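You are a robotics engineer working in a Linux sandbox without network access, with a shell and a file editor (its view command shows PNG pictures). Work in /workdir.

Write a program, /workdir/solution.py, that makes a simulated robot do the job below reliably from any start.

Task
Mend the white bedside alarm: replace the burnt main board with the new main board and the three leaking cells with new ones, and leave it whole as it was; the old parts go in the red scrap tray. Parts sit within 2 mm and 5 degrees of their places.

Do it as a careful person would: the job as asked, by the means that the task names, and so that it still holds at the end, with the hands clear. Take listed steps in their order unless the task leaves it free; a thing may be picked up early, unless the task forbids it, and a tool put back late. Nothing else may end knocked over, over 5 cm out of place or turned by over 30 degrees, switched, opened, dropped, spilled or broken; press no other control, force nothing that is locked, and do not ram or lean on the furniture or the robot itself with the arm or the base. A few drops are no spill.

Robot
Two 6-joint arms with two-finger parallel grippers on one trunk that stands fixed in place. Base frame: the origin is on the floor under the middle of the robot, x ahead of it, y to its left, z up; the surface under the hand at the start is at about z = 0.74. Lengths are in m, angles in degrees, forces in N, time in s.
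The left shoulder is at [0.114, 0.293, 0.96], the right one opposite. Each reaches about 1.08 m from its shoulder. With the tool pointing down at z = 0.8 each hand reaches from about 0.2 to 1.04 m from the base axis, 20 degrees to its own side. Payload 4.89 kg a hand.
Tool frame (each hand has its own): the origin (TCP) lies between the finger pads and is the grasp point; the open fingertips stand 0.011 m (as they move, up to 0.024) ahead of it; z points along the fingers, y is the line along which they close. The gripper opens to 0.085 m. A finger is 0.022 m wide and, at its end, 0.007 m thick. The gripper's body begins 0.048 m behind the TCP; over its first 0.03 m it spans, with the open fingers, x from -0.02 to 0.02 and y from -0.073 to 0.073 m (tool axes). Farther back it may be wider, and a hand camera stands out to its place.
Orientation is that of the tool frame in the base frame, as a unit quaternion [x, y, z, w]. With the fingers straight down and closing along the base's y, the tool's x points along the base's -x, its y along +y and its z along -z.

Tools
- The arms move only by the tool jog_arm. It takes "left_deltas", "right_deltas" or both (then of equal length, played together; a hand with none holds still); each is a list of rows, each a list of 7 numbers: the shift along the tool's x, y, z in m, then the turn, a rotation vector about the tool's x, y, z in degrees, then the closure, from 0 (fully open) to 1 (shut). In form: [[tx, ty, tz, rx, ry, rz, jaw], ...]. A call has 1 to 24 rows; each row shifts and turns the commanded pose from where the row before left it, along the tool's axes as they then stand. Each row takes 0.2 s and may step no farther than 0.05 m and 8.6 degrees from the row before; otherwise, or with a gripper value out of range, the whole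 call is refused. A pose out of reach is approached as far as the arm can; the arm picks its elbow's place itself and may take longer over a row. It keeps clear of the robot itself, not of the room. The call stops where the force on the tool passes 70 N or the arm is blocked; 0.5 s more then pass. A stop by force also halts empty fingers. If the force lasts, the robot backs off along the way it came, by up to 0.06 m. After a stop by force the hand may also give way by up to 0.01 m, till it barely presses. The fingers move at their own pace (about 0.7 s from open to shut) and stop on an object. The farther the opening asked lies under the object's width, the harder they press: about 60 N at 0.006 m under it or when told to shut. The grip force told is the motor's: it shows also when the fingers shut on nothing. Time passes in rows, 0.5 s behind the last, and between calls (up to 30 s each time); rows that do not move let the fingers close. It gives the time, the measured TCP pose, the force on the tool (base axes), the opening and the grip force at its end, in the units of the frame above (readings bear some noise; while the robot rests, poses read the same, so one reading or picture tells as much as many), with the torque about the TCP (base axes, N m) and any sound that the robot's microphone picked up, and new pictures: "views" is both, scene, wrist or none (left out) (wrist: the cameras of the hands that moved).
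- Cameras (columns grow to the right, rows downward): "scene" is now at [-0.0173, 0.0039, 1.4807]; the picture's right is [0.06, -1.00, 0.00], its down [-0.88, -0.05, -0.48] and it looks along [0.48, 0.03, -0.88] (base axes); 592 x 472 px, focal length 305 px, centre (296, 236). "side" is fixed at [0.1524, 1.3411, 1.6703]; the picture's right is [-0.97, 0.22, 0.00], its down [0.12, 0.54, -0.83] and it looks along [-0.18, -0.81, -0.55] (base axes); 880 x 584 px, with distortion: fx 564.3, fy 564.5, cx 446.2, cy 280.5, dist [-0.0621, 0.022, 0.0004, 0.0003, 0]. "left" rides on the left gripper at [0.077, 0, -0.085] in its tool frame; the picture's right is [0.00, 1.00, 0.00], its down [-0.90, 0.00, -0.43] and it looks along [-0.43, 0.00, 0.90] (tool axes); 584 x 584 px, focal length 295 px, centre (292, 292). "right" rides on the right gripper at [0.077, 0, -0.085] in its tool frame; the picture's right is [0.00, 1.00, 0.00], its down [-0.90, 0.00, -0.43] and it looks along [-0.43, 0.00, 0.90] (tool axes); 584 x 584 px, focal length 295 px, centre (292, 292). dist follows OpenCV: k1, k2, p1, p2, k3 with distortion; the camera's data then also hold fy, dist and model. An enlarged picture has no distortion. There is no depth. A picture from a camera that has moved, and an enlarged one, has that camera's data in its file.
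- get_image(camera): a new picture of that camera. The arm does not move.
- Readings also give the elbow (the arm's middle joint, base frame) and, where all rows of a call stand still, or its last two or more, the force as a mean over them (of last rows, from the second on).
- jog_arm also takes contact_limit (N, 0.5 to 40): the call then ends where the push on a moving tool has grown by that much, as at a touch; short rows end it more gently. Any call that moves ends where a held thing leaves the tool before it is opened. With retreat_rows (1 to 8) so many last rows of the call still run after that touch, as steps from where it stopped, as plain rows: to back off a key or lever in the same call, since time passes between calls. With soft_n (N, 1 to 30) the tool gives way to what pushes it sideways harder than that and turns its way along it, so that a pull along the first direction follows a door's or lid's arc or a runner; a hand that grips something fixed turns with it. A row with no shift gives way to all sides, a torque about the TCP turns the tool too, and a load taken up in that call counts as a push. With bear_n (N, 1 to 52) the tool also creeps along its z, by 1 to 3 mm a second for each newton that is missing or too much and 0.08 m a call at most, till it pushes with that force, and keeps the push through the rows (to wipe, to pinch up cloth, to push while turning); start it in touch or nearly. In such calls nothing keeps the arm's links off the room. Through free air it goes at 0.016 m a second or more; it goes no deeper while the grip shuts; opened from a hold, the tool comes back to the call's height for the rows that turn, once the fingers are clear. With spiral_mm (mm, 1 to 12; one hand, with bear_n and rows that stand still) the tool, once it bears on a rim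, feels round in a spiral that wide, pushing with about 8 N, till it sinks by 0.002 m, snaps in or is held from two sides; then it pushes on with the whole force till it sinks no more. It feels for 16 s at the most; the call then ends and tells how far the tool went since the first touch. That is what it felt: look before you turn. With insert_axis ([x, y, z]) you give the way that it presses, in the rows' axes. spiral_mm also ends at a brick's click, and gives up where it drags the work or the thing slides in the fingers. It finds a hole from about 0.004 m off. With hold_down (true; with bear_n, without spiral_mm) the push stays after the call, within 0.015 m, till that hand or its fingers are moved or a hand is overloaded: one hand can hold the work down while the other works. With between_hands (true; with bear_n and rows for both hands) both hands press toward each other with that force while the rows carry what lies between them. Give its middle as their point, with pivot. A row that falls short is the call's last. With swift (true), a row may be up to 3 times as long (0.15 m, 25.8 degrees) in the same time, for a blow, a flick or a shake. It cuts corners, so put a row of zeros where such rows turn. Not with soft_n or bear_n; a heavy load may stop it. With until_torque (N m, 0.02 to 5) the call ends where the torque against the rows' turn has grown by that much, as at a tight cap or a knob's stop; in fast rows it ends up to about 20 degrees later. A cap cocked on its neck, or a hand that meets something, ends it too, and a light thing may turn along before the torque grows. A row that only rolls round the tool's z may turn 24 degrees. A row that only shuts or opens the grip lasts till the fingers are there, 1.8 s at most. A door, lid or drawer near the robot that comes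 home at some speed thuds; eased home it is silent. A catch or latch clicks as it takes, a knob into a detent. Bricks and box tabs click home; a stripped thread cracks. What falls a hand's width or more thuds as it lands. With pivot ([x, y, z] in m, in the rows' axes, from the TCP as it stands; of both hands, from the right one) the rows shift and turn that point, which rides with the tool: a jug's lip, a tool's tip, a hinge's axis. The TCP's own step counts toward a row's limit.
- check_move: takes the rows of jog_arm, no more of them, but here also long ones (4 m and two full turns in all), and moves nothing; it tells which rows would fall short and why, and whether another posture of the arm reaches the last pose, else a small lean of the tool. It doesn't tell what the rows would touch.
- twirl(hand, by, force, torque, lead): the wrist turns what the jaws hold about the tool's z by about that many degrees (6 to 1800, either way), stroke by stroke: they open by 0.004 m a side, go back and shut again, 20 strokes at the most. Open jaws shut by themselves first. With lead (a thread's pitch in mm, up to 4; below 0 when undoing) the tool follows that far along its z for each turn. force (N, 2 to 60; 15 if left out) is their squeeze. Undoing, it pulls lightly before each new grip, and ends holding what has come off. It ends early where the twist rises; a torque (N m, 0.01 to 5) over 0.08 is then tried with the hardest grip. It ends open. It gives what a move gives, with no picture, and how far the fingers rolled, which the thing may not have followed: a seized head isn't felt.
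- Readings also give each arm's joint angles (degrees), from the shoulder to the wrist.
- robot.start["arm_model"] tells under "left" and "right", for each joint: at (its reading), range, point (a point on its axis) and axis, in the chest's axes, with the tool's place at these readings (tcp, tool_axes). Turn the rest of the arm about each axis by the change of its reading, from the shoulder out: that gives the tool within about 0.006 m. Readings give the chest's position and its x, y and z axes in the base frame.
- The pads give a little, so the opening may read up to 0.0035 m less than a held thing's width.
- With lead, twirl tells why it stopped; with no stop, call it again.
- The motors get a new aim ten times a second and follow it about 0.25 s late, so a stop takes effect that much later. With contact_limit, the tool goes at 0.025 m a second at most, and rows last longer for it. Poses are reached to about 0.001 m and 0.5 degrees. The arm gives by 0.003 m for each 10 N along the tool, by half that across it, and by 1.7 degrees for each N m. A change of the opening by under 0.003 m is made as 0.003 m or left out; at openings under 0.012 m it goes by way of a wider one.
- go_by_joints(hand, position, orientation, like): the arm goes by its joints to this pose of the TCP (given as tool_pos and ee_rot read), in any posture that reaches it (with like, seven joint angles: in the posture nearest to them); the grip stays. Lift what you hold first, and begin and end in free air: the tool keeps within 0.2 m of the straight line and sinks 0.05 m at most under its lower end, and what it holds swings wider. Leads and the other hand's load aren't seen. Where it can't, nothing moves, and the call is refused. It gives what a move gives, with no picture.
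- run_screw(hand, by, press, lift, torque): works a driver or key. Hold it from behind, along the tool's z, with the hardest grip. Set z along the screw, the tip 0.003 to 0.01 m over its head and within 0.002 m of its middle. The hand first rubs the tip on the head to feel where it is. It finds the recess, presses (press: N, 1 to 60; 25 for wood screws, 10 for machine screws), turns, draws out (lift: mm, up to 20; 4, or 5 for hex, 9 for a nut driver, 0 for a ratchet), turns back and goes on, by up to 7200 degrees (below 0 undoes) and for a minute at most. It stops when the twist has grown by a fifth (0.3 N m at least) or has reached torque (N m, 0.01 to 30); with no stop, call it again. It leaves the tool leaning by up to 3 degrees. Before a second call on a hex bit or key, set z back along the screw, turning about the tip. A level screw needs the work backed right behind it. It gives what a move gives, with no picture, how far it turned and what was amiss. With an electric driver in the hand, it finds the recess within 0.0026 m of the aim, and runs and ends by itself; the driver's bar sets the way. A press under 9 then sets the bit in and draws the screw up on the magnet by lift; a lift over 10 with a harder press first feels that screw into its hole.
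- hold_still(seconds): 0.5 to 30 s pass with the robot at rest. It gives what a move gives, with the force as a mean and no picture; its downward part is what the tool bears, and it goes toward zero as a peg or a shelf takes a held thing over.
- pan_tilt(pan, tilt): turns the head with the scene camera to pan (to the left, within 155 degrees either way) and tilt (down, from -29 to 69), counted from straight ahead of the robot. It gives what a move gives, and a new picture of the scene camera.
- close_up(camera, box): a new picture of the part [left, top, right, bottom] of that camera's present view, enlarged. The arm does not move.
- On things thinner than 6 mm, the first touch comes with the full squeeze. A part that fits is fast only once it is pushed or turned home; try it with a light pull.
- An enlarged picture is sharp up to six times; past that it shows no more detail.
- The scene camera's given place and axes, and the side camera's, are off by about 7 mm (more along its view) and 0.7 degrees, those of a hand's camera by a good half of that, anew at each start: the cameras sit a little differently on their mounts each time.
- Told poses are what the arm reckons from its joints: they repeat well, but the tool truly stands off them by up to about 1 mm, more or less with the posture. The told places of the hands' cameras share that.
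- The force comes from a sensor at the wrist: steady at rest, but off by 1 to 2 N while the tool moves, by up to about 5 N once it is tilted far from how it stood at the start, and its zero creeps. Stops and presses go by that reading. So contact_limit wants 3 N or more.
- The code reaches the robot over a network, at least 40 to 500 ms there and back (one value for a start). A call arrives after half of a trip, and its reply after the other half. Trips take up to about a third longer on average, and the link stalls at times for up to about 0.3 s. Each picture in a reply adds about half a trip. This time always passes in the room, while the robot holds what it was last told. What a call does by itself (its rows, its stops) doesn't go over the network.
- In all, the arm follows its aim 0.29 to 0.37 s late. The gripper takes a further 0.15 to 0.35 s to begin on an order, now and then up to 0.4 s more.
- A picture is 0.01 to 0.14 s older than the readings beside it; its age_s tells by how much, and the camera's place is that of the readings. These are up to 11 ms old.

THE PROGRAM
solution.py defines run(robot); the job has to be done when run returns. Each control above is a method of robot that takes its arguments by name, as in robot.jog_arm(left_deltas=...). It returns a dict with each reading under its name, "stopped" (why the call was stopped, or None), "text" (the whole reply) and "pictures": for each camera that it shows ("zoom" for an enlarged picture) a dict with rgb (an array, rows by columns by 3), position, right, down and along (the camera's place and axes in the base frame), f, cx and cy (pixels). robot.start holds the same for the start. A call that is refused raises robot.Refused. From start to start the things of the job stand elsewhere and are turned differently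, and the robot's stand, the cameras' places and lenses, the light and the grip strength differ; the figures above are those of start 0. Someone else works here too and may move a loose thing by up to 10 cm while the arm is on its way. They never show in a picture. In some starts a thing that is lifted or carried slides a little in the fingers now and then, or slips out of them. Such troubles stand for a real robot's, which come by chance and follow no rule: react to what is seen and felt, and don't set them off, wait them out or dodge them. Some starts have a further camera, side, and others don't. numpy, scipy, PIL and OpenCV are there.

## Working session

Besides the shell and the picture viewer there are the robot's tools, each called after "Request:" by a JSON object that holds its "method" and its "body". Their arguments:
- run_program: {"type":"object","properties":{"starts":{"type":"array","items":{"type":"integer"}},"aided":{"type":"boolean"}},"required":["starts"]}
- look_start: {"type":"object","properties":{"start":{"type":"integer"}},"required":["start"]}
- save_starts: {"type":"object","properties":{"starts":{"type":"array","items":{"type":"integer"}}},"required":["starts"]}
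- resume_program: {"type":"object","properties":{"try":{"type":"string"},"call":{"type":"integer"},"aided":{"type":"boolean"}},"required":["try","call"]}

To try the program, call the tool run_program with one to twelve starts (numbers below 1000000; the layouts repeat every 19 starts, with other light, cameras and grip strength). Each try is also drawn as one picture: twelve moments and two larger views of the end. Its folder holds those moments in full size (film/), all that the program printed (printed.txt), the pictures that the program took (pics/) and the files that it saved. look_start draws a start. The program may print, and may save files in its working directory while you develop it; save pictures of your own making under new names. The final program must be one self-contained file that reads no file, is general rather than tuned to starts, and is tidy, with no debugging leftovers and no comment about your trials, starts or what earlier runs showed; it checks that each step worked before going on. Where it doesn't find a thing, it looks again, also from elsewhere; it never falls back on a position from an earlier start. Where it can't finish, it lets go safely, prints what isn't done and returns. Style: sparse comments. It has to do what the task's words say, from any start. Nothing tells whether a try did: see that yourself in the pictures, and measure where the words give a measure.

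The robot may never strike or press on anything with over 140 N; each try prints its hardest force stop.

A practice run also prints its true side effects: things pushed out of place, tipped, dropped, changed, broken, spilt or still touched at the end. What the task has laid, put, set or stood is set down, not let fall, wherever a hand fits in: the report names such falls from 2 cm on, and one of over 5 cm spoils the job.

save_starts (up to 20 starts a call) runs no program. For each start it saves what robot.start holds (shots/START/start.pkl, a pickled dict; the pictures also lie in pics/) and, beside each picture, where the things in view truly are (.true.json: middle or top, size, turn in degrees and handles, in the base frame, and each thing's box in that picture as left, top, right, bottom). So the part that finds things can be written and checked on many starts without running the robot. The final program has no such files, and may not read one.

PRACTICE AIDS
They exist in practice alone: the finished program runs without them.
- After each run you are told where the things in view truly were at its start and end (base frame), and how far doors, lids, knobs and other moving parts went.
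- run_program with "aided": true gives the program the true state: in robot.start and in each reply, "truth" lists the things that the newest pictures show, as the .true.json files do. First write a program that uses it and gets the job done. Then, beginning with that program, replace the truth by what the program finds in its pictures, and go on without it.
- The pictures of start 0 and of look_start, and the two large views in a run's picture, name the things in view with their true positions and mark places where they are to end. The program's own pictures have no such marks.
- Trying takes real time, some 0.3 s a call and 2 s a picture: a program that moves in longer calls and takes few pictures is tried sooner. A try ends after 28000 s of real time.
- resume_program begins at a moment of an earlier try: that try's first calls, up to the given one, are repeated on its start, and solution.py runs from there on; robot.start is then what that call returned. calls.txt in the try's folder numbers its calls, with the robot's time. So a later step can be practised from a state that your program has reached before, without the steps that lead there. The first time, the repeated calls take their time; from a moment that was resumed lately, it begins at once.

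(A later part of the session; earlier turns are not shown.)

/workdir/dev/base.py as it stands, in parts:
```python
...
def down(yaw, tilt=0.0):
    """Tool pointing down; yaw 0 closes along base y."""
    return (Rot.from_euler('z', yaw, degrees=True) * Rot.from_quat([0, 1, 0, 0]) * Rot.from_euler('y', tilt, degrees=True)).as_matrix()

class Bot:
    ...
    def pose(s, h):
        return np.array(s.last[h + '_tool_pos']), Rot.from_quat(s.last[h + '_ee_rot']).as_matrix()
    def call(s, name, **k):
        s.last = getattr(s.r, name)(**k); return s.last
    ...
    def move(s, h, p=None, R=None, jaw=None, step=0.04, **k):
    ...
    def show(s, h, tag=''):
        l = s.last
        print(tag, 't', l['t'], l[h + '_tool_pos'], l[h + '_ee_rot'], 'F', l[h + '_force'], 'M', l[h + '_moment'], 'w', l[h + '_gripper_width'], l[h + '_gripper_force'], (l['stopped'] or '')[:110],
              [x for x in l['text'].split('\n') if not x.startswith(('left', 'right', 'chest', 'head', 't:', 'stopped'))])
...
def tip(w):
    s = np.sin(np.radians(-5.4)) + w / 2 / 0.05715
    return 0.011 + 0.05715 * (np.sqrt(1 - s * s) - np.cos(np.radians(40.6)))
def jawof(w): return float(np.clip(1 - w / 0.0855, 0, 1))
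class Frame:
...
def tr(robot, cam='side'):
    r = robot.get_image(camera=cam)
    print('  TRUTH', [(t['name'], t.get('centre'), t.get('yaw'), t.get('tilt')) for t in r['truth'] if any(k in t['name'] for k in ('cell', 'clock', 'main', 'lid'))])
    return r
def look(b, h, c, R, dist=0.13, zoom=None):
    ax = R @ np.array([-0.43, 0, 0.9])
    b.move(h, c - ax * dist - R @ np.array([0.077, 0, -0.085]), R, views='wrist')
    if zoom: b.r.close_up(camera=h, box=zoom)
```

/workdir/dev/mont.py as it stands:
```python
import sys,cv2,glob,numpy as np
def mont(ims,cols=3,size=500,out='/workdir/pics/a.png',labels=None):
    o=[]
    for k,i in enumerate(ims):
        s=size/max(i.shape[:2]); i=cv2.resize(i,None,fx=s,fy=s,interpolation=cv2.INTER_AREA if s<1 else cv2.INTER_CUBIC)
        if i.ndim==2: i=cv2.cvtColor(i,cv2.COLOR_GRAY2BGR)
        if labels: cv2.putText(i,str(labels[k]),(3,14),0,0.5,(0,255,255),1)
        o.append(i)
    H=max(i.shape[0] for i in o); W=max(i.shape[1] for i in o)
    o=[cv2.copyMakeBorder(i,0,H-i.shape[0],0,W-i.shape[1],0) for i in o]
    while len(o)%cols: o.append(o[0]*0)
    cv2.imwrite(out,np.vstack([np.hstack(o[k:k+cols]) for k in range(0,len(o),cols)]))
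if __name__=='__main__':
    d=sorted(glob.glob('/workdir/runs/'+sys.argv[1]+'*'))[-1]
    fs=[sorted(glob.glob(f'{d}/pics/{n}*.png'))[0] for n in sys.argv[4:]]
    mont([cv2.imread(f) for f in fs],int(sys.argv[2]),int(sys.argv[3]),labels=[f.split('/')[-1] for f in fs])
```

View /workdir/pics/a.png

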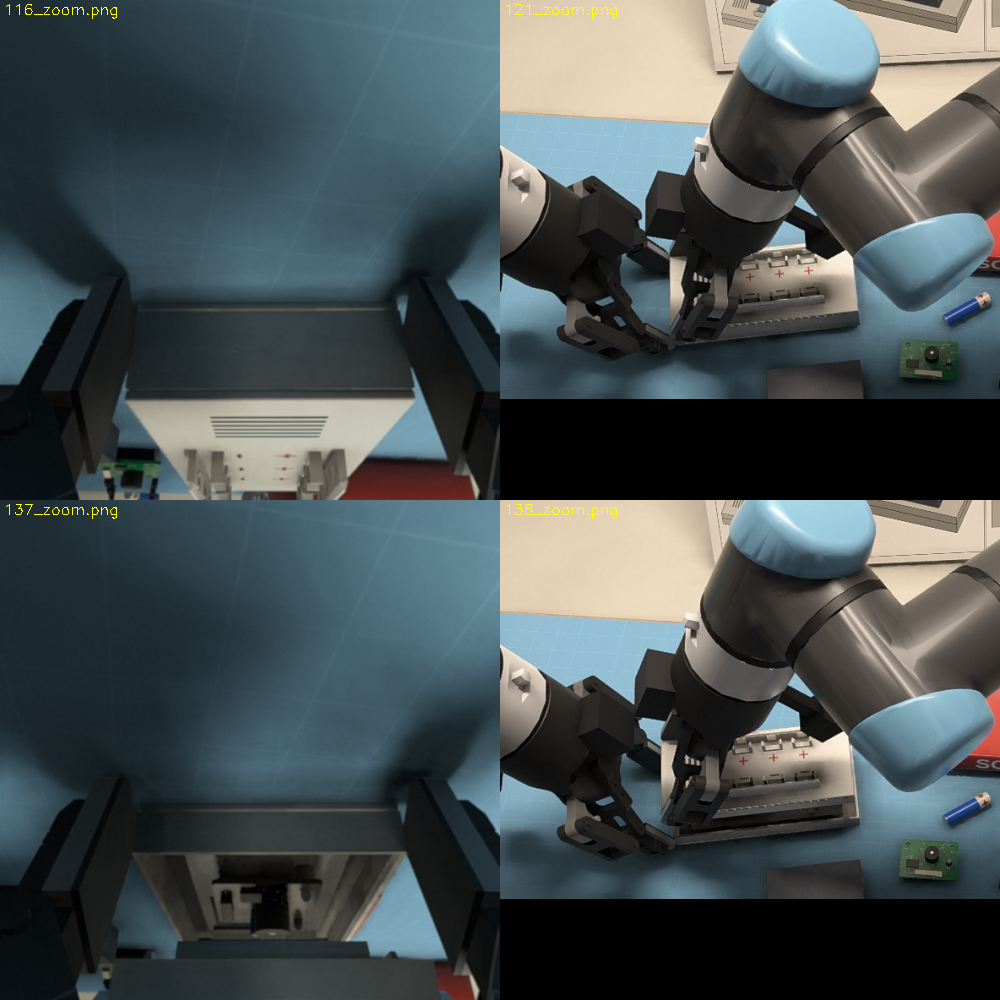

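```bash
cd /workdir; tail -4 runs/008_start0/calls.txt | tr '\n' ';'; cat dev/base.py > solution.py; cat >> solution.py <<'E'
def run(robot):
    b = Bot(robot); b.jaw = {'left': 0.3, 'right': 0.3}
    C = Frame(0.391, 0.173, -79)
    b.move('left', jaw=0.0)
    pl, RL = b.pose('left')
    b.move('left', pl - RL[:, 2] * 0.05, RL, views='wrist')
    pr, RR = b.pose('right')
    b.move('right', pr + [0, 0, 0.03], RR)
    robot.get_image(camera='left'); robot.close_up(camera='left', box=[192, 260, 392, 460])
    b.move('left', pl + [0, 0.15, 0.15], RL)
    b.move('right', pr + [0.115, 0.03, 0.03], RR)
    b.move('right', pr + [0.115, 0.03, -0.027], RR, step=0.02)
    b.move('right', pr + [0.115, 0.03, -0.045], RR, step=0.002, contact_limit=4); b.show('right', 'set')
    b.move('right', jaw=0.0)
    p, R = b.pose('right'); b.move('right', p + [0, 0, 0.08], R)
    look(b, 'right', C(0.0, 0, 0.76), down(C.yaw + 180, 25), 0.18, [162, 162, 422, 422]); b.show('right')
    look(b, 'right', C(-0.02, 0, 0.76), down(C.yaw + 180, 25), 0.15, [212, 212, 372, 372]); b.show('right')
    r = robot.get_image(camera='right'); print([t for t in r['truth'] if 'main' in t['name'] or 'clock' in t['name']])
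    look(b, 'right', C(-0.02, 0, 0.76), down(C.yaw + 90, -15), 0.17, [212, 212, 372, 372]); b.show('right')
    look(b, 'right', np.array([0.34, 0.033, 0.76]), down(0, 25), 0.15, [212, 212, 372, 372]); b.show('right')
    look(b, 'right', np.array([0.34, 0.033, 0.76]), down(0, -25), 0.17, [212, 212, 372, 372]); b.show('right')
    look(b, 'right', np.array([0.34, 0.033, 0.76]), down(90, -25), 0.17, [212, 212, 372, 372]); b.show('right')
    look(b, 'right', np.array([0.265, -0.076, 0.756]), down(90, 25), 0.15, [212, 212, 372, 372]); b.show('right')
E
```

```text
105 170.6 s jog_arm;106 170.7 s get_image;107 170.9 s close_up;108 171.0 s close_up;
```

Request:
{"method": "resume_program", "body": {"try": "runs/008_start0", "call": 105, "aided": true}}

```text
start 0: the program ran to its end; ended at 203 s after 26 calls; force stops 0; side effects: none; picture: runs/009_start0/film.png
truly, at the start (base frame, m): clock front case middle [0.393, 0.173, 0.759], turned -79.0 degrees; new main board middle [0.34, 0.033, 0.764], turned -90.0 degrees; clock back shell middle [0.391, 0.173, 0.775], turned -79.0 degrees; new cell middle [0.391, 0.005, 0.756], turned -144.0 degrees; new cell middle [0.265, -0.076, 0.756], turned 31.0 degrees; new cell middle [0.348, -0.213, 0.745], turned 40.0 degrees; battery bay lid middle [0.394, 0.159, 0.785], turned -79.0 degrees; red scrap tray top [0.49, -0.032, 0.755], turned -90.0 degrees; scrap tray middle [0.49, -0.032, 0.764], turned -90.0 degrees; leaflet middle [0.765, 0.066, 0.873], turned -82.0 degrees; project board middle [0.415, 0.173, 0.75], turned -90.0 degrees; teal t-shirt middle [0.594, 0.687, 0.776], its own corners (two of the hem, then the upper outer ends) [[0.539, 0.642, 0.741], [0.576, 0.758, 0.741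], [0.517, 0.687, 0.744], [0.618, 0.607, 0.741]], the middle of its top edge [0.553, 0.607, 0.762], 14% lying open
truly, at the end (base frame, m): clock front case middle [0.393, 0.173, 0.759], turned -79.0 degrees; new main board middle [0.34, 0.033, 0.764], turned -90.0 degrees; clock back shell middle [0.507, 0.204, 0.765], turned -79.0 degrees; new cell middle [0.391, 0.005, 0.756], turned -144.0 degrees; new cell middle [0.265, -0.076, 0.756], turned 31.0 degrees; new cell middle [0.348, -0.213, 0.745], turned 40.0 degrees; battery bay lid middle [0.299, 0.119, 0.758], turned -79.0 degrees; burnt main board middle [0.387, 0.195, 0.767], turned -79.0 degrees; leaking cell middle [0.489, -0.094, 0.76], turned -90.0 degrees; leaking cell middle [0.489, -0.062, 0.76], turned -90.0 degrees; leaking cell middle [0.491, -0.032, 0.76], turned -90.0 degrees; red scrap tray top [0.49, -0.033, 0.755], turned -90.0 degrees; scrap tray middle [0.49, -0.033, 0.764], turned -90.0 degrees; project board middle [0.415, 0.173, 0.75], turned -90.0 degrees; teal t-shirt middle [0.594, 0.687, 0.776], its own corners (two of the hem, then the upper outer ends) [[0.539, 0.642, 0.741], [0.576, 0.758, 0.741], [0.517, 0.687, 0.744], [0.618, 0.607, 0.741]], the middle of its top edge [0.553, 0.607, 0.762], 14% lying open; jack plug middle [0.256, -0.453, 0.746], turned 0.0 degrees
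STOP stopped in row 7 (right hand): the force on the tool changed by as much as was asked; the commanded pose now lies on the row's line, as far along as the tool got
set t 181.8 [0.495, 0.2621, 0.7779] [0.752, -0.617, -0.18, -0.148] F [-0.2, -0.1, -0.5] M [0.23, -0.07, 0.01] w 0.07 57.2 stopped in row 7 (right hand): the force on the tool changed by as much as was asked; the commanded pose now l []
 t 186.6 [0.386, 0.2039, 0.8296] [0.754, -0.62, 0.167, 0.137] F [0.5, 0.0, 0.0] M [-0.06, 0.1, -0.06] w 0.0847 0.1  []
 t 187.9 [0.3808, 0.2246, 0.7997] [0.754, -0.62, 0.167, 0.139] F [0.9, 0.2, 0.1] M [-0.07, 0.13, -0.06] w 0.0847 0.1  []
[{'name': 'clock front case', 'centre': [0.393, 0.173, 0.759], 'size': [0.15, 0.074, 0.016], 'yaw': -79.0, 'tilt': 0, 'foot_top_z': [0.751, 0.767]}, {'name': 'new main board', 'centre': [0.34, 0.033, 0.764], 'size': [0.046, 0.034, 0.01], 'yaw': -90.0, 'tilt': 0, 'foot_top_z': [0.759, 0.769]}, {'name': 'clock back shell', 'centre': [0.507, 0.204, 0.765], 'size': [0.15, 0.07, 0.028], 'yaw': -79.0, 'tilt': 0, 'foot_top_z': [0.751, 0.779]}, {'name': 'burnt main board', 'centre': [0.387, 0.195, 0.767], 'size': [0.046, 0.034, 0.01], 'yaw': -79.0, 'tilt': 0, 'foot_top_z': [0.762, 0.772]}]
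 t 191.7 [0.3734, 0.19, 0.8269] [-0.093, 0.987, 0.012, 0.133] F [0.7, -0.1, -0.7] M [0.03, 0.09, -0.01] w 0.0847 0.0  []
 t 193.9 [0.3717, 0.0332, 0.7996] [0.001, 0.976, 0.0, -0.216] F [0.3, -0.5, 0.0] M [0.05, 0.04, -0.02] w 0.0847 0.1  []
 t 196.4 [0.3152, 0.0328, 0.8235] [0.0, 0.976, -0.001, 0.216] F [0.4, -0.3, -0.5] M [0.03, 0.06, -0.01] w 0.0847 0.2  []
 t 199.8 [0.3399, 0.0084, 0.8237] [0.693, -0.688, -0.153, -0.153] F [-0.2, -0.8, -0.9] M [0.19, -0.03, 0.01] w 0.0847 0.1  []
 t 202.2 [0.2653, -0.0436, 0.7959] [-0.69, 0.691, -0.152, -0.154] F [0.9, -0.2, 0.5] M [0.01, 0.14, -0.07] w 0.0847 0.0  []
```

```bash
cd /workdir; d=$(ls -d runs/* | tail -1); python3 dev/mont.py 009 4 450 $(ls $d/pics | grep zoom.png | cut -c1-3 | tail -8)
```

```text
(no output)
```

View /workdir/pics/a.png

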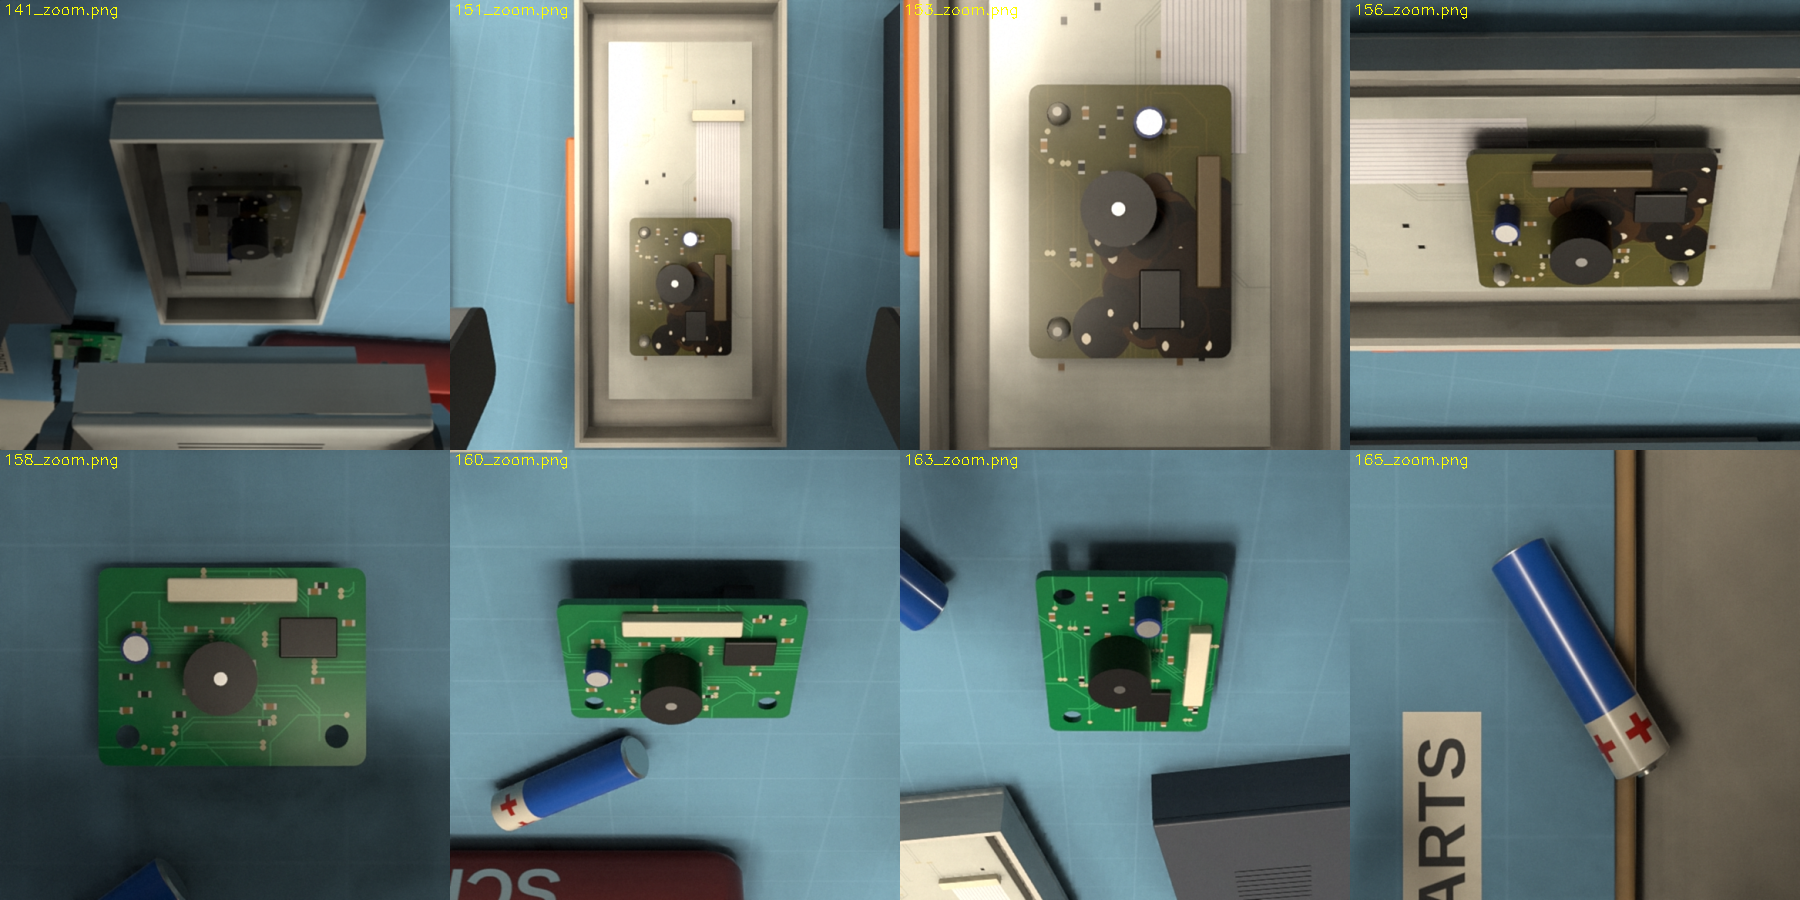

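```bash
cd /workdir; tail -2 runs/009_start0/calls.txt | tr '\n' ';'; cat >> dev/base.py <<'E'
def goto(b, h, p, R, n=2, **k):
    b.move(h, p, R, **k)
    for i in range(n):
        q, Q = b.pose(h)
        if np.linalg.norm(q - p) < 0.0003: break
        b.move(h, p, R)
def steps(b, h, d, n, tag, stop=30):
    for i in range(n):
        p, R = b.pose(h); j = b.jaw[h]
        b.call('jog_arm', **{h + '_deltas': [[*map(float, R.T @ [0, 0, d]), 0, 0, 0, j]] + [[0, 0, 0, 0, 0, 0, j]] * 2}); b.show(h, tag)
        if abs(b.last[h + '_force'][2]) > stop: break
E
cat dev/base.py > solution.py; cat >> solution.py <<'E'
def run(robot):
    b = Bot(robot); b.jaw = {'left': 0.0, 'right': 0.0}
    C = Frame(0.391, 0.173, -79)
    RR = down(C.yaw + 180)
    b.move('right', C(0.05, 0, 0.87), RR)
    th = 33; o = 0.022
    RL = down(C.yaw, -th)
    corner = C(-0.075 + o, 0, 0.7518 + 0.022 * np.sin(np.radians(th)))
    pl = corner + RL[:, 0] * 0.011 - RL[:, 2] * tip(0.07)
    b.move('left', pl - RL[:, 2] * 0.05, RL); print(b.last['left_joint angles'])
    b.move('left', pl, RL, step=0.01, jaw=0.1); b.show('left')
    b.move('left', jaw=0.3); b.show('left', 'grip')
    p = C(-0.022, 0, 0.7595 + tip(0.034))
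    b.move('right', p + [0, 0, 0.03], RR, jaw=jawof(0.041)); b.show('right')
    goto(b, 'right', p, RR, step=0.01); b.show('right'); print(p)
    robot.close_up(camera='scene', box=[160, 140, 310, 260])
    b.move('right', jaw=jawof(0.025), views='wrist'); b.show('right', 'grip')
    steps(b, 'right', 0.0015, 10, 'pull')
    robot.close_up(camera='right', box=[192, 250, 392, 450])
    b.move('right', p + [0, 0, 0.04], RR)
    robot.close_up(camera='right', box=[192, 200, 392, 400])
    tr(robot, 'right')
    b.move('right', [0.49, 0.005, 0.83], RR); b.move('right', [0.49, 0.005, 0.79], RR)
    b.move('right', [0.49, 0.005, 0.77], RR, step=0.002, contact_limit=4); b.show('right', 'set')
    b.move('right', jaw=jawof(0.042)); b.move('right', [0.49, 0.005, 0.83], RR)
    look(b, 'right', C(-0.02, 0, 0.76), down(C.yaw + 180, 0), 0.15, [212, 212, 372, 372]); b.show('right')
    RN = down(90); pn = np.array([0.34, 0.033, 0.7565 + tip(0.034)])
    b.move('right', pn + [0, 0, 0.04], RN); goto(b, 'right', pn, RN, step=0.01); b.show('right')
    b.move('right', jaw=jawof(0.025)); b.show('right', 'grip')
    b.move('right', pn + [0, 0, 0.04], RN); robot.close_up(camera='right', box=[192, 200, 392, 400])
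    b.move('right', p + [0, 0, 0.03], RR); goto(b, 'right', p + [0, 0, 0.008], RR); b.show('right'); tr(robot, 'right')
    robot.close_up(camera='right', box=[192, 250, 392, 450])
    steps(b, 'right', -0.0012, 16, 'push')
    tr(robot, 'right')
E
```

```text
130 202.2 s jog_arm;131 202.4 s close_up;
```

Request:
{"method": "resume_program", "body": {"try": "runs/009_start0", "call": 131, "aided": true}}

```text
start 0: the program ran to its end; ended at 279 s after 58 calls; force stops 0; side effects: ck case is still touched; ck board is still touched; picture: runs/010_start0/film.png
truly, at the start (base frame, m): clock front case middle [0.393, 0.173, 0.759], turned -79.0 degrees; new main board middle [0.34, 0.033, 0.764], turned -90.0 degrees; clock back shell middle [0.391, 0.173, 0.775], turned -79.0 degrees; new cell middle [0.391, 0.005, 0.756], turned -144.0 degrees; new cell middle [0.265, -0.076, 0.756], turned 31.0 degrees; new cell middle [0.348, -0.213, 0.745], turned 40.0 degrees; battery bay lid middle [0.394, 0.159, 0.785], turned -79.0 degrees; red scrap tray top [0.49, -0.032, 0.755], turned -90.0 degrees; scrap tray middle [0.49, -0.032, 0.764], turned -90.0 degrees; leaflet middle [0.765, 0.066, 0.873], turned -82.0 degrees; project board middle [0.415, 0.173, 0.75], turned -90.0 degrees; teal t-shirt middle [0.594, 0.687, 0.776], its own corners (two of the hem, then the upper outer ends) [[0.539, 0.642, 0.741], [0.576, 0.758, 0.741], [0.517, 0.687, 0.744], [0.618, 0.607, 0.741]], the middle of its top edge [0.553, 0.607, 0.762], 14% lying open
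truly, at the end (base frame, m): clock front case middle [0.393, 0.176, 0.759], turned -79.0 degrees; new main board middle [0.387, 0.197, 0.767], turned -79.0 degrees; clock back shell middle [0.508, 0.281, 0.765], turned -77.0 degrees; new cell middle [0.391, 0.005, 0.756], turned -144.0 degrees; new cell middle [0.265, -0.076, 0.756], turned 31.0 degrees; new cell middle [0.348, -0.213, 0.745], turned 40.0 degrees; battery bay lid middle [0.299, 0.119, 0.758], turned -79.0 degrees; burnt main board middle [0.489, 0.006, 0.76], turned -79.0 degrees; leaking cell middle [0.489, -0.094, 0.76], turned -90.0 degrees; leaking cell middle [0.489, -0.062, 0.76], turned -90.0 degrees; leaking cell middle [0.491, -0.032, 0.76], turned -90.0 degrees; red scrap tray top [0.49, -0.033, 0.755], turned -90.0 degrees; project board middle [0.415, 0.173, 0.75], turned -90.0 degrees; scrap tray middle [0.49, -0.033, 0.764], turned -90.0 degrees; leaflet middle [0.765, 0.066, 0.873], turned -82.0 degrees
t 258.2 [0.3868, 0.1941, 0.789] [0.772, -0.636, -0.001, -0.001] F [-0.3, -1.2, 1.3] M [0.2, 0.0, 0.01] w 0.034 48.3  []
push t 259.6 [0.3872, 0.1936, 0.7877] [0.772, -0.636, -0.002, -0.002] F [-0.1, -2.7, 0.1] M [0.3, 0.02, 0.01] w 0.034 48.2  []
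push t 261.0 [0.3871, 0.1944, 0.7876] [0.773, -0.635, -0.004, -0.005] F [-0.1, -1.9, 0.1] M [0.21, -0.03, 0.01] w 0.034 48.7  []
push t 262.6 [0.3873, 0.1948, 0.7868] [0.773, -0.635, -0.004, -0.006] F [0.7, -8.7, 5.7] M [0.04, -0.08, -0.07] w 0.034 49.4  []
push t 264.0 [0.3872, 0.1955, 0.7851] [0.773, -0.635, -0.008, -0.01] F [0.4, -0.3, 4.6] M [0.18, -0.05, 0.0] w 0.034 48.7  []
push t 265.4 [0.3875, 0.1949, 0.7825] [0.773, -0.635, -0.007, -0.003] F [1.0, -3.0, 3.1] M [0.78, 0.41, 0.04] w 0.034 47.9  ['heard: snap']
push t 266.8 [0.3876, 0.1949, 0.7824] [0.773, -0.634, -0.007, -0.003] F [0.2, -3.6, 4.1] M [0.97, 0.27, 0.18] w 0.034 48.5  []
push t 268.2 [0.3874, 0.195, 0.7823] [0.773, -0.635, -0.008, -0.003] F [-1.4, -4.5, 8.2] M [0.76, 0.47, 0.12] w 0.034 48.3  []
push t 269.6 [0.3873, 0.195, 0.7823] [0.773, -0.635, -0.008, -0.002] F [-0.5, -5.0, 8.7] M [1.04, 0.59, 0.05] w 0.034 48.1  []
push t 271.0 [0.3874, 0.1953, 0.7822] [0.773, -0.635, -0.008, -0.002] F [-2.2, -4.3, 10.4] M [0.66, 0.0, 0.3] w 0.034 48.7  []
push t 272.5 [0.3873, 0.1957, 0.7822] [0.773, -0.635, -0.009, -0.003] F [-4.4, -11.6, 19.3] M [-0.48, 0.33, -0.21] w 0.034 48.4  []
push t 273.9 [0.3874, 0.1956, 0.7819] [0.773, -0.634, -0.007, -0.005] F [-2.1, -6.5, 16.8] M [1.56, 0.28, 0.14] w 0.034 47.7  []
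push t 276.1 [0.3877, 0.1957, 0.781] [0.773, -0.634, -0.007, -0.01] F [2.2, 2.9, 8.0] M [0.25, 0.52, 0.29] w 0.034 59.2  []
push t 277.5 [0.3873, 0.1957, 0.7802] [0.772, -0.635, -0.006, -0.006] F [-2.9, -7.6, 19.2] M [0.55, -0.09, 0.32] w 0.034 58.6  []
push t 278.9 [0.3874, 0.1962, 0.7802] [0.772, -0.635, -0.006, -0.006] F [-4.7, -5.4, 19.9] M [0.41, -0.06, 0.19] w 0.034 58.2  []
  TRUTH [('clock front case', [0.393, 0.176, 0.759], -79.0, 0), ('new main board', [0.387, 0.197, 0.767], -79.0, 0), ('clock back shell', [0.508, 0.281, 0.765], -77.0, 0), ('new cell', [0.391, 0.005, 0.756], -144.0, 0), ('new cell', [0.265, -0.076, 0.756], 31.0, 1), ('new cell', [0.348, -0.213, 0.745], 40.0, 0), ('battery bay lid', [0.299, 0.119, 0.758], -79.0, 0), ('burnt main board', [0.489, 0.006, 0.76], -79.0, 0), ('leaking cell', [0.489, -0.094, 0.76], -90.0, 10), ('leaking cell', [0.489, -0.062, 0.76], -90.0, 6), ('leaking cell', [0.491, -0.032, 0.76], -90.0, 6)]
```

```bash
cd /workdir; d=$(ls -d runs/* | tail -1); cat $d/printed.txt | cut -c1-170 | sed 's/\[0.7[0-9]*, -0.[0-9]*, [-0-9.]*, [-0-9.]*\]//' | head -34; python3 dev/mont.py 010 3 450 $(ls $d/pics | grep zoom.png | cut -c1-3 | tail -6)
```

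```text
[-23.6, -1.8, 0.0, 156.2, 146.2, 58.0, -105.2]
 t 208.4 [0.3778, 0.2422, 0.7715] [0.61, 0.74, -0.181, 0.218] F [-0.5, 0.9, -0.3] M [-0.12, 0.0, -0.04] w 0.0768 0.1  []
grip t 210.1 [0.3776, 0.2422, 0.7716] [0.609, 0.741, -0.18, 0.218] F [-0.7, 0.9, -0.7] M [-0.14, -0.03, 0.0] w 0.07 54.6  []
 t 212.2 [0.3868, 0.1951, 0.8128]  F [0.1, -0.8, -0.1] M [0.12, 0.03, 0.0] w 0.0411 0.0  []
 t 214.7 [0.3867, 0.1946, 0.7829]  F [1.2, -7.3, 0.8] M [0.72, 0.11, 0.08] w 0.0411 0.2  []
[0.3868022  0.1945958  0.78306351]
grip t 217.2 [0.3868, 0.1945, 0.7829]  F [2.0, -6.4, 0.3] M [0.85, -0.05, 0.25] w 0.034 59.3  []
pull t 218.7 [0.3872, 0.1943, 0.7834]  F [1.4, -5.9, -1.7] M [0.55, 0.0, 0.14] w 0.034 58.9  []
pull t 220.1 [0.3871, 0.1942, 0.784]  F [3.3, -6.2, -3.6] M [0.83, 0.2, 0.13] w 0.034 58.7  []
pull t 221.5 [0.3871, 0.1945, 0.7843]  F [3.5, -6.6, -4.6] M [0.61, 0.03, 0.12] w 0.034 58.8  []
pull t 222.9 [0.3873, 0.1943, 0.7853]  F [2.4, -5.0, -6.8] M [0.34, -0.11, 0.13] w 0.034 58.2  []
pull t 224.3 [0.387, 0.1943, 0.7857]  F [4.0, -5.6, -8.6] M [0.5, 0.15, 0.05] w 0.034 58.9  []
pull t 225.8 [0.3868, 0.1956, 0.7924]  F [-2.3, -8.7, 4.3] M [0.99, -0.08, 0.32] w 0.034 58.6  ['heard: pop']
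pull t 227.4 [0.3869, 0.1959, 0.794]  F [0.1, -1.9, 0.6] M [0.23, 0.04, 0.02] w 0.034 58.8  []
pull t 228.8 [0.3862, 0.1959, 0.7952]  F [0.1, -0.7, -0.4] M [0.08, 0.02, 0.0] w 0.034 58.9  []
pull t 230.2 [0.3863, 0.1955, 0.7966]  F [-0.3, -0.4, -0.6] M [0.05, -0.04, -0.01] w 0.034 58.9  []
pull t 231.6 [0.3862, 0.1955, 0.7985]  F [-0.3, -0.6, -0.3] M [0.08, -0.04, -0.01] w 0.034 59.0  []
  TRUTH [('clock front case', [0.393, 0.173, 0.759], -79.0, 0), ('new main board', [0.34, 0.033, 0.764], -90.0, 0), ('clock back shell', [0.507, 0.204, 0.765], -79.0, 0),
STOP stopped in row 8 (right hand): the force on the tool changed by as much as was asked; the commanded pose now lies on the row's line, as far along as the tool got
set t 238.6 [0.4896, 0.0052, 0.7781]  F [0.4, -0.6, -0.2] M [0.1, 0.06, 0.0] w 0.034 59.2 stopped in row 8 (right hand): the force on the to
 t 243.3 [0.3842, 0.2045, 0.8088]  F [0.1, -0.4, 0.0] M [0.07, 0.0, 0.0] w 0.0415 0.0  []
 t 248.2 [0.3401, 0.0331, 0.78]  F [0.1, -0.5, 0.3] M [0.08, 0.01, -0.01] w 0.0415 0.0  []
grip t 249.8 [0.3402, 0.0331, 0.7801]  F [-0.6, -0.3, 1.2] M [-0.02, -0.01, 0.0] w 0.034 48.6  []
 t 255.0 [0.3867, 0.1946, 0.7913]  F [-1.0, -1.1, -0.1] M [0.14, -0.12, -0.01] w 0.034 48.9  []
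  TRUTH [('clock front case', [0.393, 0.174, 0.76], -79.0, 0), ('new main board', [0.387, 0.195, 0.776], -79.0, 2), ('clock back shell', [0.508, 0.281, 0.765], -77.0, 0),
push t 256.8 [0.3869, 0.1943, 0.7901]  F [-0.8, -7.7, 5.5] M [1.03, 0.11, 0.19] w 0.034 48.7  []
push t 258.2 [0.3868, 0.1941, 0.789]  F [-0.3, -1.2, 1.3] M [0.2, 0.0, 0.01] w 0.034 48.3  []
push t 259.6 [0.3872, 0.1936, 0.7877]  F [-0.1, -2.7, 0.1] M [0.3, 0.02, 0.01] w 0.034 48.2  []
push t 261.0 [0.3871, 0.1944, 0.7876]  F [-0.1, -1.9, 0.1] M [0.21, -0.03, 0.01] w 0.034 48.7  []
push t 262.6 [0.3873, 0.1948, 0.7868]  F [0.7, -8.7, 5.7] M [0.04, -0.08, -0.07] w 0.034 49.4  []
push t 264.0 [0.3872, 0.1955, 0.7851]  F [0.4, -0.3, 4.6] M [0.18, -0.05, 0.0] w 0.034 48.7  []
push t 265.4 [0.3875, 0.1949, 0.7825]  F [1.0, -3.0, 3.1] M [0.78, 0.41, 0.04] w 0.034 47.9  ['heard: snap']
push t 266.8 [0.3876, 0.1949, 0.7824]  F [0.2, -3.6, 4.1] M [0.97, 0.27, 0.18] w 0.034 48.5  []
push t 268.2 [0.3874, 0.195, 0.7823]  F [-1.4, -4.5, 8.2] M [0.76, 0.47, 0.12] w 0.034 48.3  []
```

View /workdir/pics/a.png

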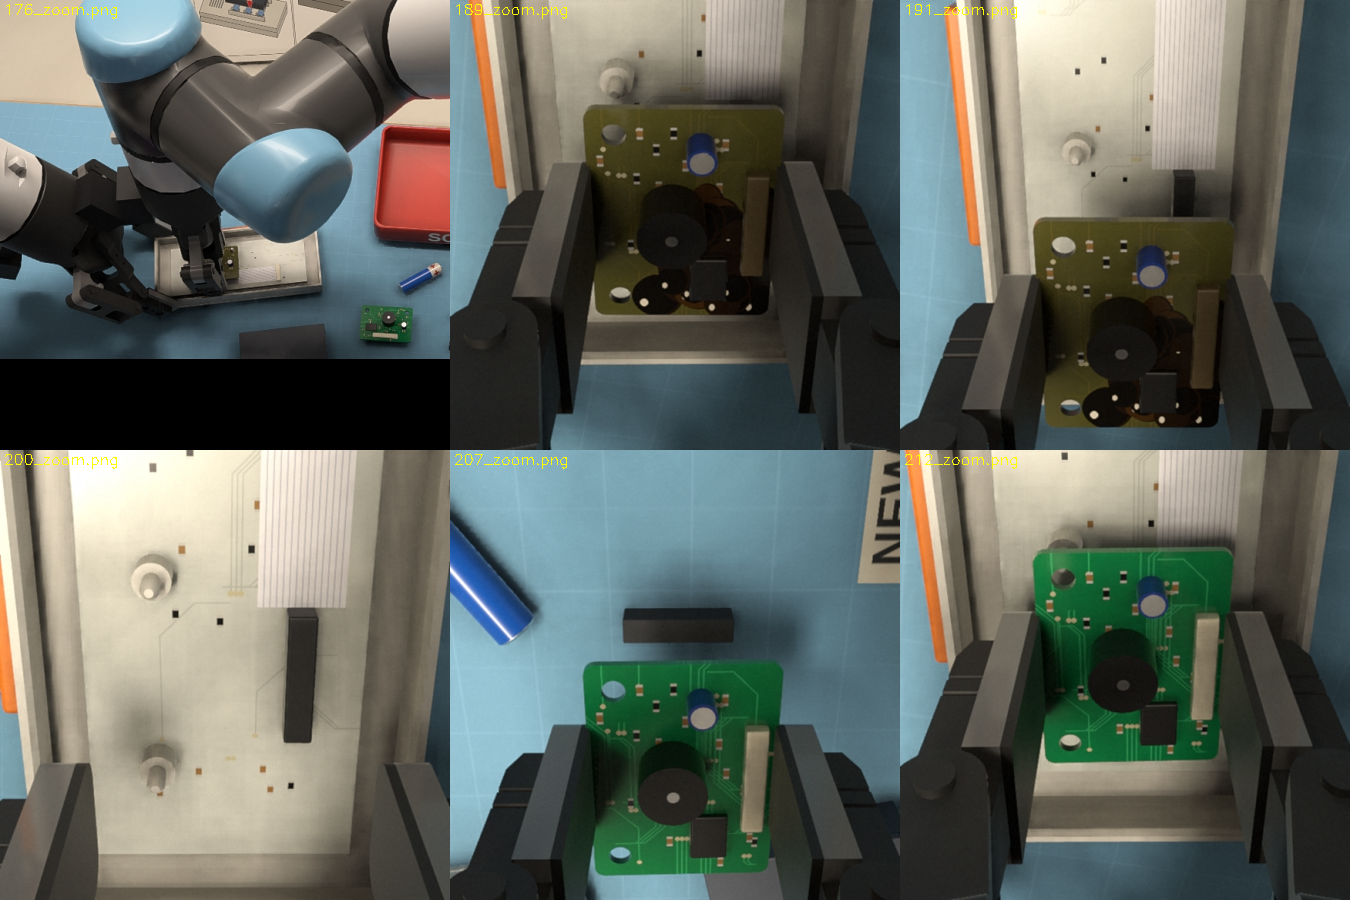

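```bash
cd /workdir
python3 - <<'E'
import cv2,glob,numpy as np,sys
sys.path.insert(0,'dev')
from mont import mont
fs=sorted(glob.glob('runs/010_start0/film/*'));print(fs)
E
sed -n '131,160p' runs/010_start0/calls.txt | tr '\n' ';'
```

```text
['runs/010_start0/film/00_169s.png', 'runs/010_start0/film/01_178s.png', 'runs/010_start0/film/02_188s.png', 'runs/010_start0/film/03_200s.png', 'runs/010_start0/film/04_212s.png', 'runs/010_start0/film/05_224s.png', 'runs/010_start0/film/06_224s.png', 'runs/010_start0/film/07_236s.png', 'runs/010_start0/film/08_250s.png', 'runs/010_start0/film/09_264s.png', 'runs/010_start0/film/10_279s.png', 'runs/010_start0/film/11_279s.png']
131 202.4 s close_up;132 204.5 s jog_arm;133 206.3 s jog_arm;134 208.4 s jog_arm;135 210.1 s jog_arm;136 212.2 s jog_arm;137 213.7 s jog_arm;138 214.7 s jog_arm;139 214.8 s close_up;140 217.2 s jog_arm;141 218.7 s jog_arm;142 220.1 s jog_arm;143 221.5 s jog_arm;144 222.9 s jog_arm;145 224.3 s jog_arm;146 225.8 s jog_arm;147 227.4 s jog_arm;148 228.8 s jog_arm;149 230.2 s jog_arm;150 231.6 s jog_arm;151 231.7 s close_up;152 232.8 s jog_arm;153 232.9 s close_up;154 233.1 s get_image;155 235.2 s jog_arm;156 236.4 s jog_arm;157 238.6 s jog_arm;158 240.0 s jog_arm;159 241.2 s jog_arm;160 243.3 s jog_arm;
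```

View /workdir/runs/010_start0/film.png

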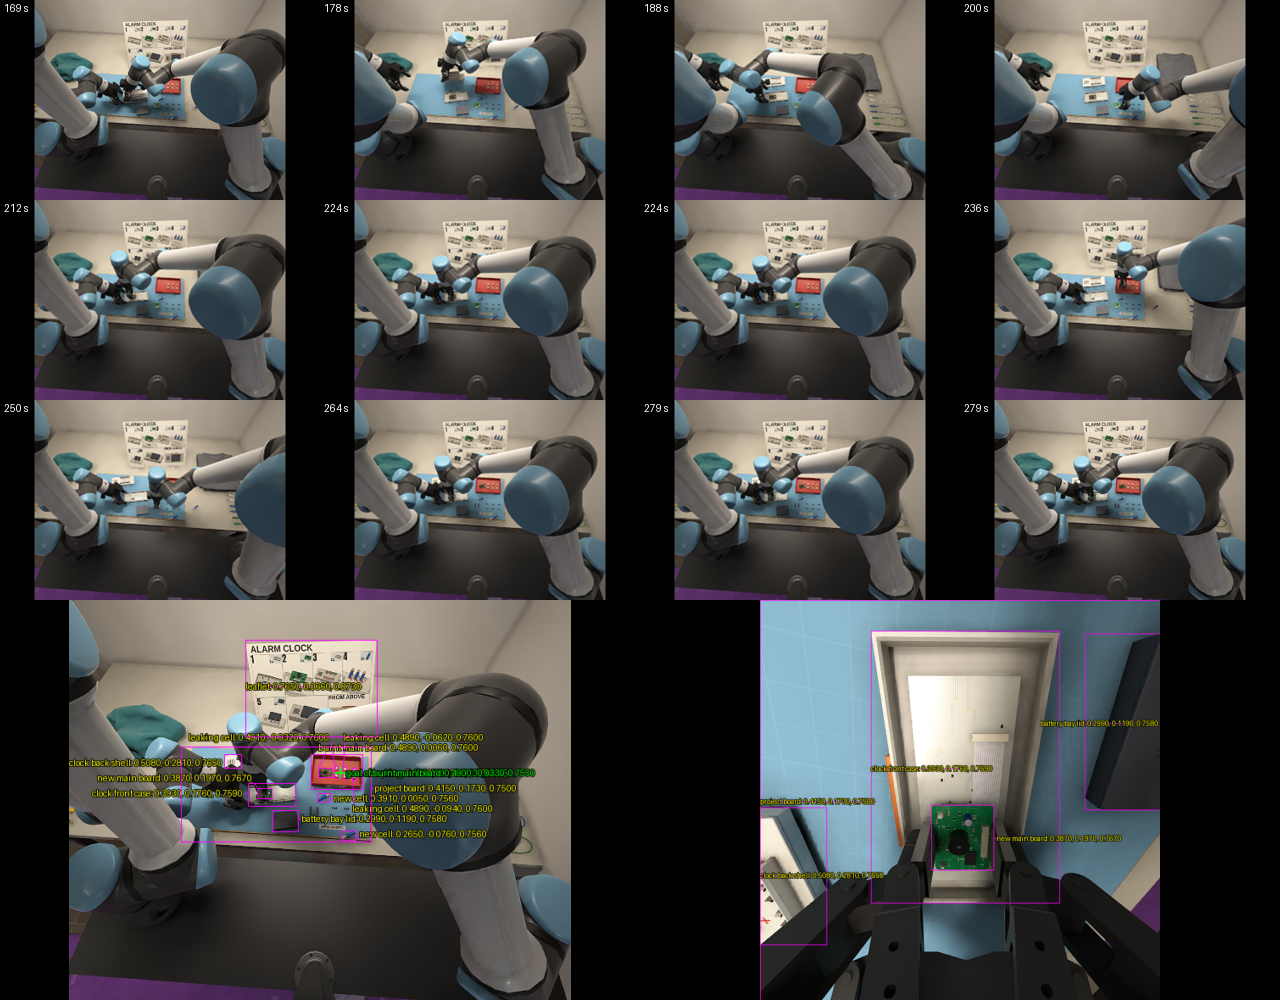

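```bash
cd /workdir; tail -1 runs/010_start0/calls.txt; cat dev/base.py > solution.py; cat >> solution.py <<'E'
def brief(b, h, d, n, tag, stop=30):
    out = []
    for i in range(n):
        p, R = b.pose(h); j = b.jaw[h]
        l = b.call('jog_arm', **{h + '_deltas': [[*map(float, R.T @ [0, 0, d]), 0, 0, 0, j]] + [[0, 0, 0, 0, 0, 0, j]] * 2})
        out.append(f"{l[h+'_tool_pos'][2]:.4f}:{l[h+'_force']}" + (' ' + l['text'].split('heard:')[1].split('\n')[0] if 'heard' in l['text'] else ''))
        if abs(b.last[h + '_force'][2]) > stop: break
    print(tag, ' | '.join(out))
def run(robot):
    b = Bot(robot); b.jaw = {'left': 0.3, 'right': jawof(0.025)}
    b.move('right', jaw=jawof(0.042)); p, R = b.pose('right'); b.move('right', p + [0, -0.01, 0.08], R)
    b.move('left', jaw=0.0); p, R = b.pose('left'); b.move('left', p + [0, 0.02, 0.1], R); b.move('left', [0.45, 0.5, 1.0], down(0))
    C = Frame(0.391, 0.1757, -79); RR = down(C.yaw + 180)
    S = Frame(0.508, 0.281, -77); RS = down(S.yaw + 180)
    z = 0.7675 + tip(0.07)
    b.move('right', S(0, 0, 0.84), RS, jaw=0); goto(b, 'right', S(0, 0, z - 0.01), RS, step=0.015)
    b.move('right', jaw=0.3); b.move('right', S(0, 0, 0.83), RS); b.move('right', C(0, 0, 0.83), RR); goto(b, 'right', C(0, 0, z + 0.009), RR)
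    robot.close_up(camera='right', box=[142, 150, 442, 450])
    brief(b, 'right', -0.0015, 16, 'shell'); tr(robot, 'right')
    b.move('right', jaw=0); b.move('right', C(0, 0, 0.84), RR, jaw=0)
    R = down(C.yaw + 90)
    for (x, y, zc, yaw), u, err in (((0.391, 0.005, 0.756, -144), 0.014, 0), ((0.348, -0.213, 0.745, 40), 0.038, 0.0012)):
        RC = down(yaw + 90); pc = np.array([x, y, zc - 0.0043 + 0.0242])
        b.move('right', pc + [0, 0, 0.07], RC, jaw=jawof(0.02)); goto(b, 'right', pc, RC, step=0.015)
        b.move('right', jaw=1); b.move('right', pc + [0, 0, 0.07], RC); robot.close_up(camera='right', box=[222, 280, 362, 420])
        b.move('right', C(u, err, 0.84), R); goto(b, 'right', C(u, err, 0.7839 - 0.0043 + 0.0242 + 0.011), R)
        brief(b, 'right', -0.0015, 16, 'cell'); tr(robot, 'right')
        b.move('right', jaw=jawof(0.016)); b.move('right', C(u, 0, 0.84), R)
    L = Frame(0.299, 0.119, -79)
    b.move('right', L(0, 0, 0.84), RR, jaw=0.15); goto(b, 'right', L(0, 0, 0.775), RR, step=0.015); b.move('right', jaw=0.45)
    b.move('right', L(0, 0, 0.84), RR); robot.close_up(camera='right', box=[142, 150, 442, 450])
    b.move('right', C(0.014, 0, 0.84), RR); goto(b, 'right', C(0.014, 0, 0.815), RR)
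    brief(b, 'right', -0.0015, 18, 'lid'); tr(robot, 'right')
    b.move('right', jaw=0.15); b.move('right', C(0, 0, 0.9), RR)
    sc = robot.start['pictures'].get('scene') or robot.get_image(camera='scene')['pictures']['scene']
    import pickle; out = []
    for yaw, jaw in ((90, 0), (0, 0), (0, 0.8)):
        b.move('right', [0.5, -0.05, 0.98], down(yaw), jaw=jaw)
        b.move('left', [0.3, 0.3, 1.0], down(0))
        z_ = np.array([0.25, -0.35, 0.0]); z_ /= np.linalg.norm(z_)
        r = robot.close_up(camera='scene', box=[240, 0, 420, 150]); out.append((r['pictures']['zoom'], b.pose('right')))
        r = robot.close_up(camera='side', box=[60, 60, 260, 260]); out.append((r['pictures']['zoom'], b.pose('right')))
    pickle.dump(out, open('grip.pkl', 'wb'))
E
```

```text
189 279.0 s get_image
```

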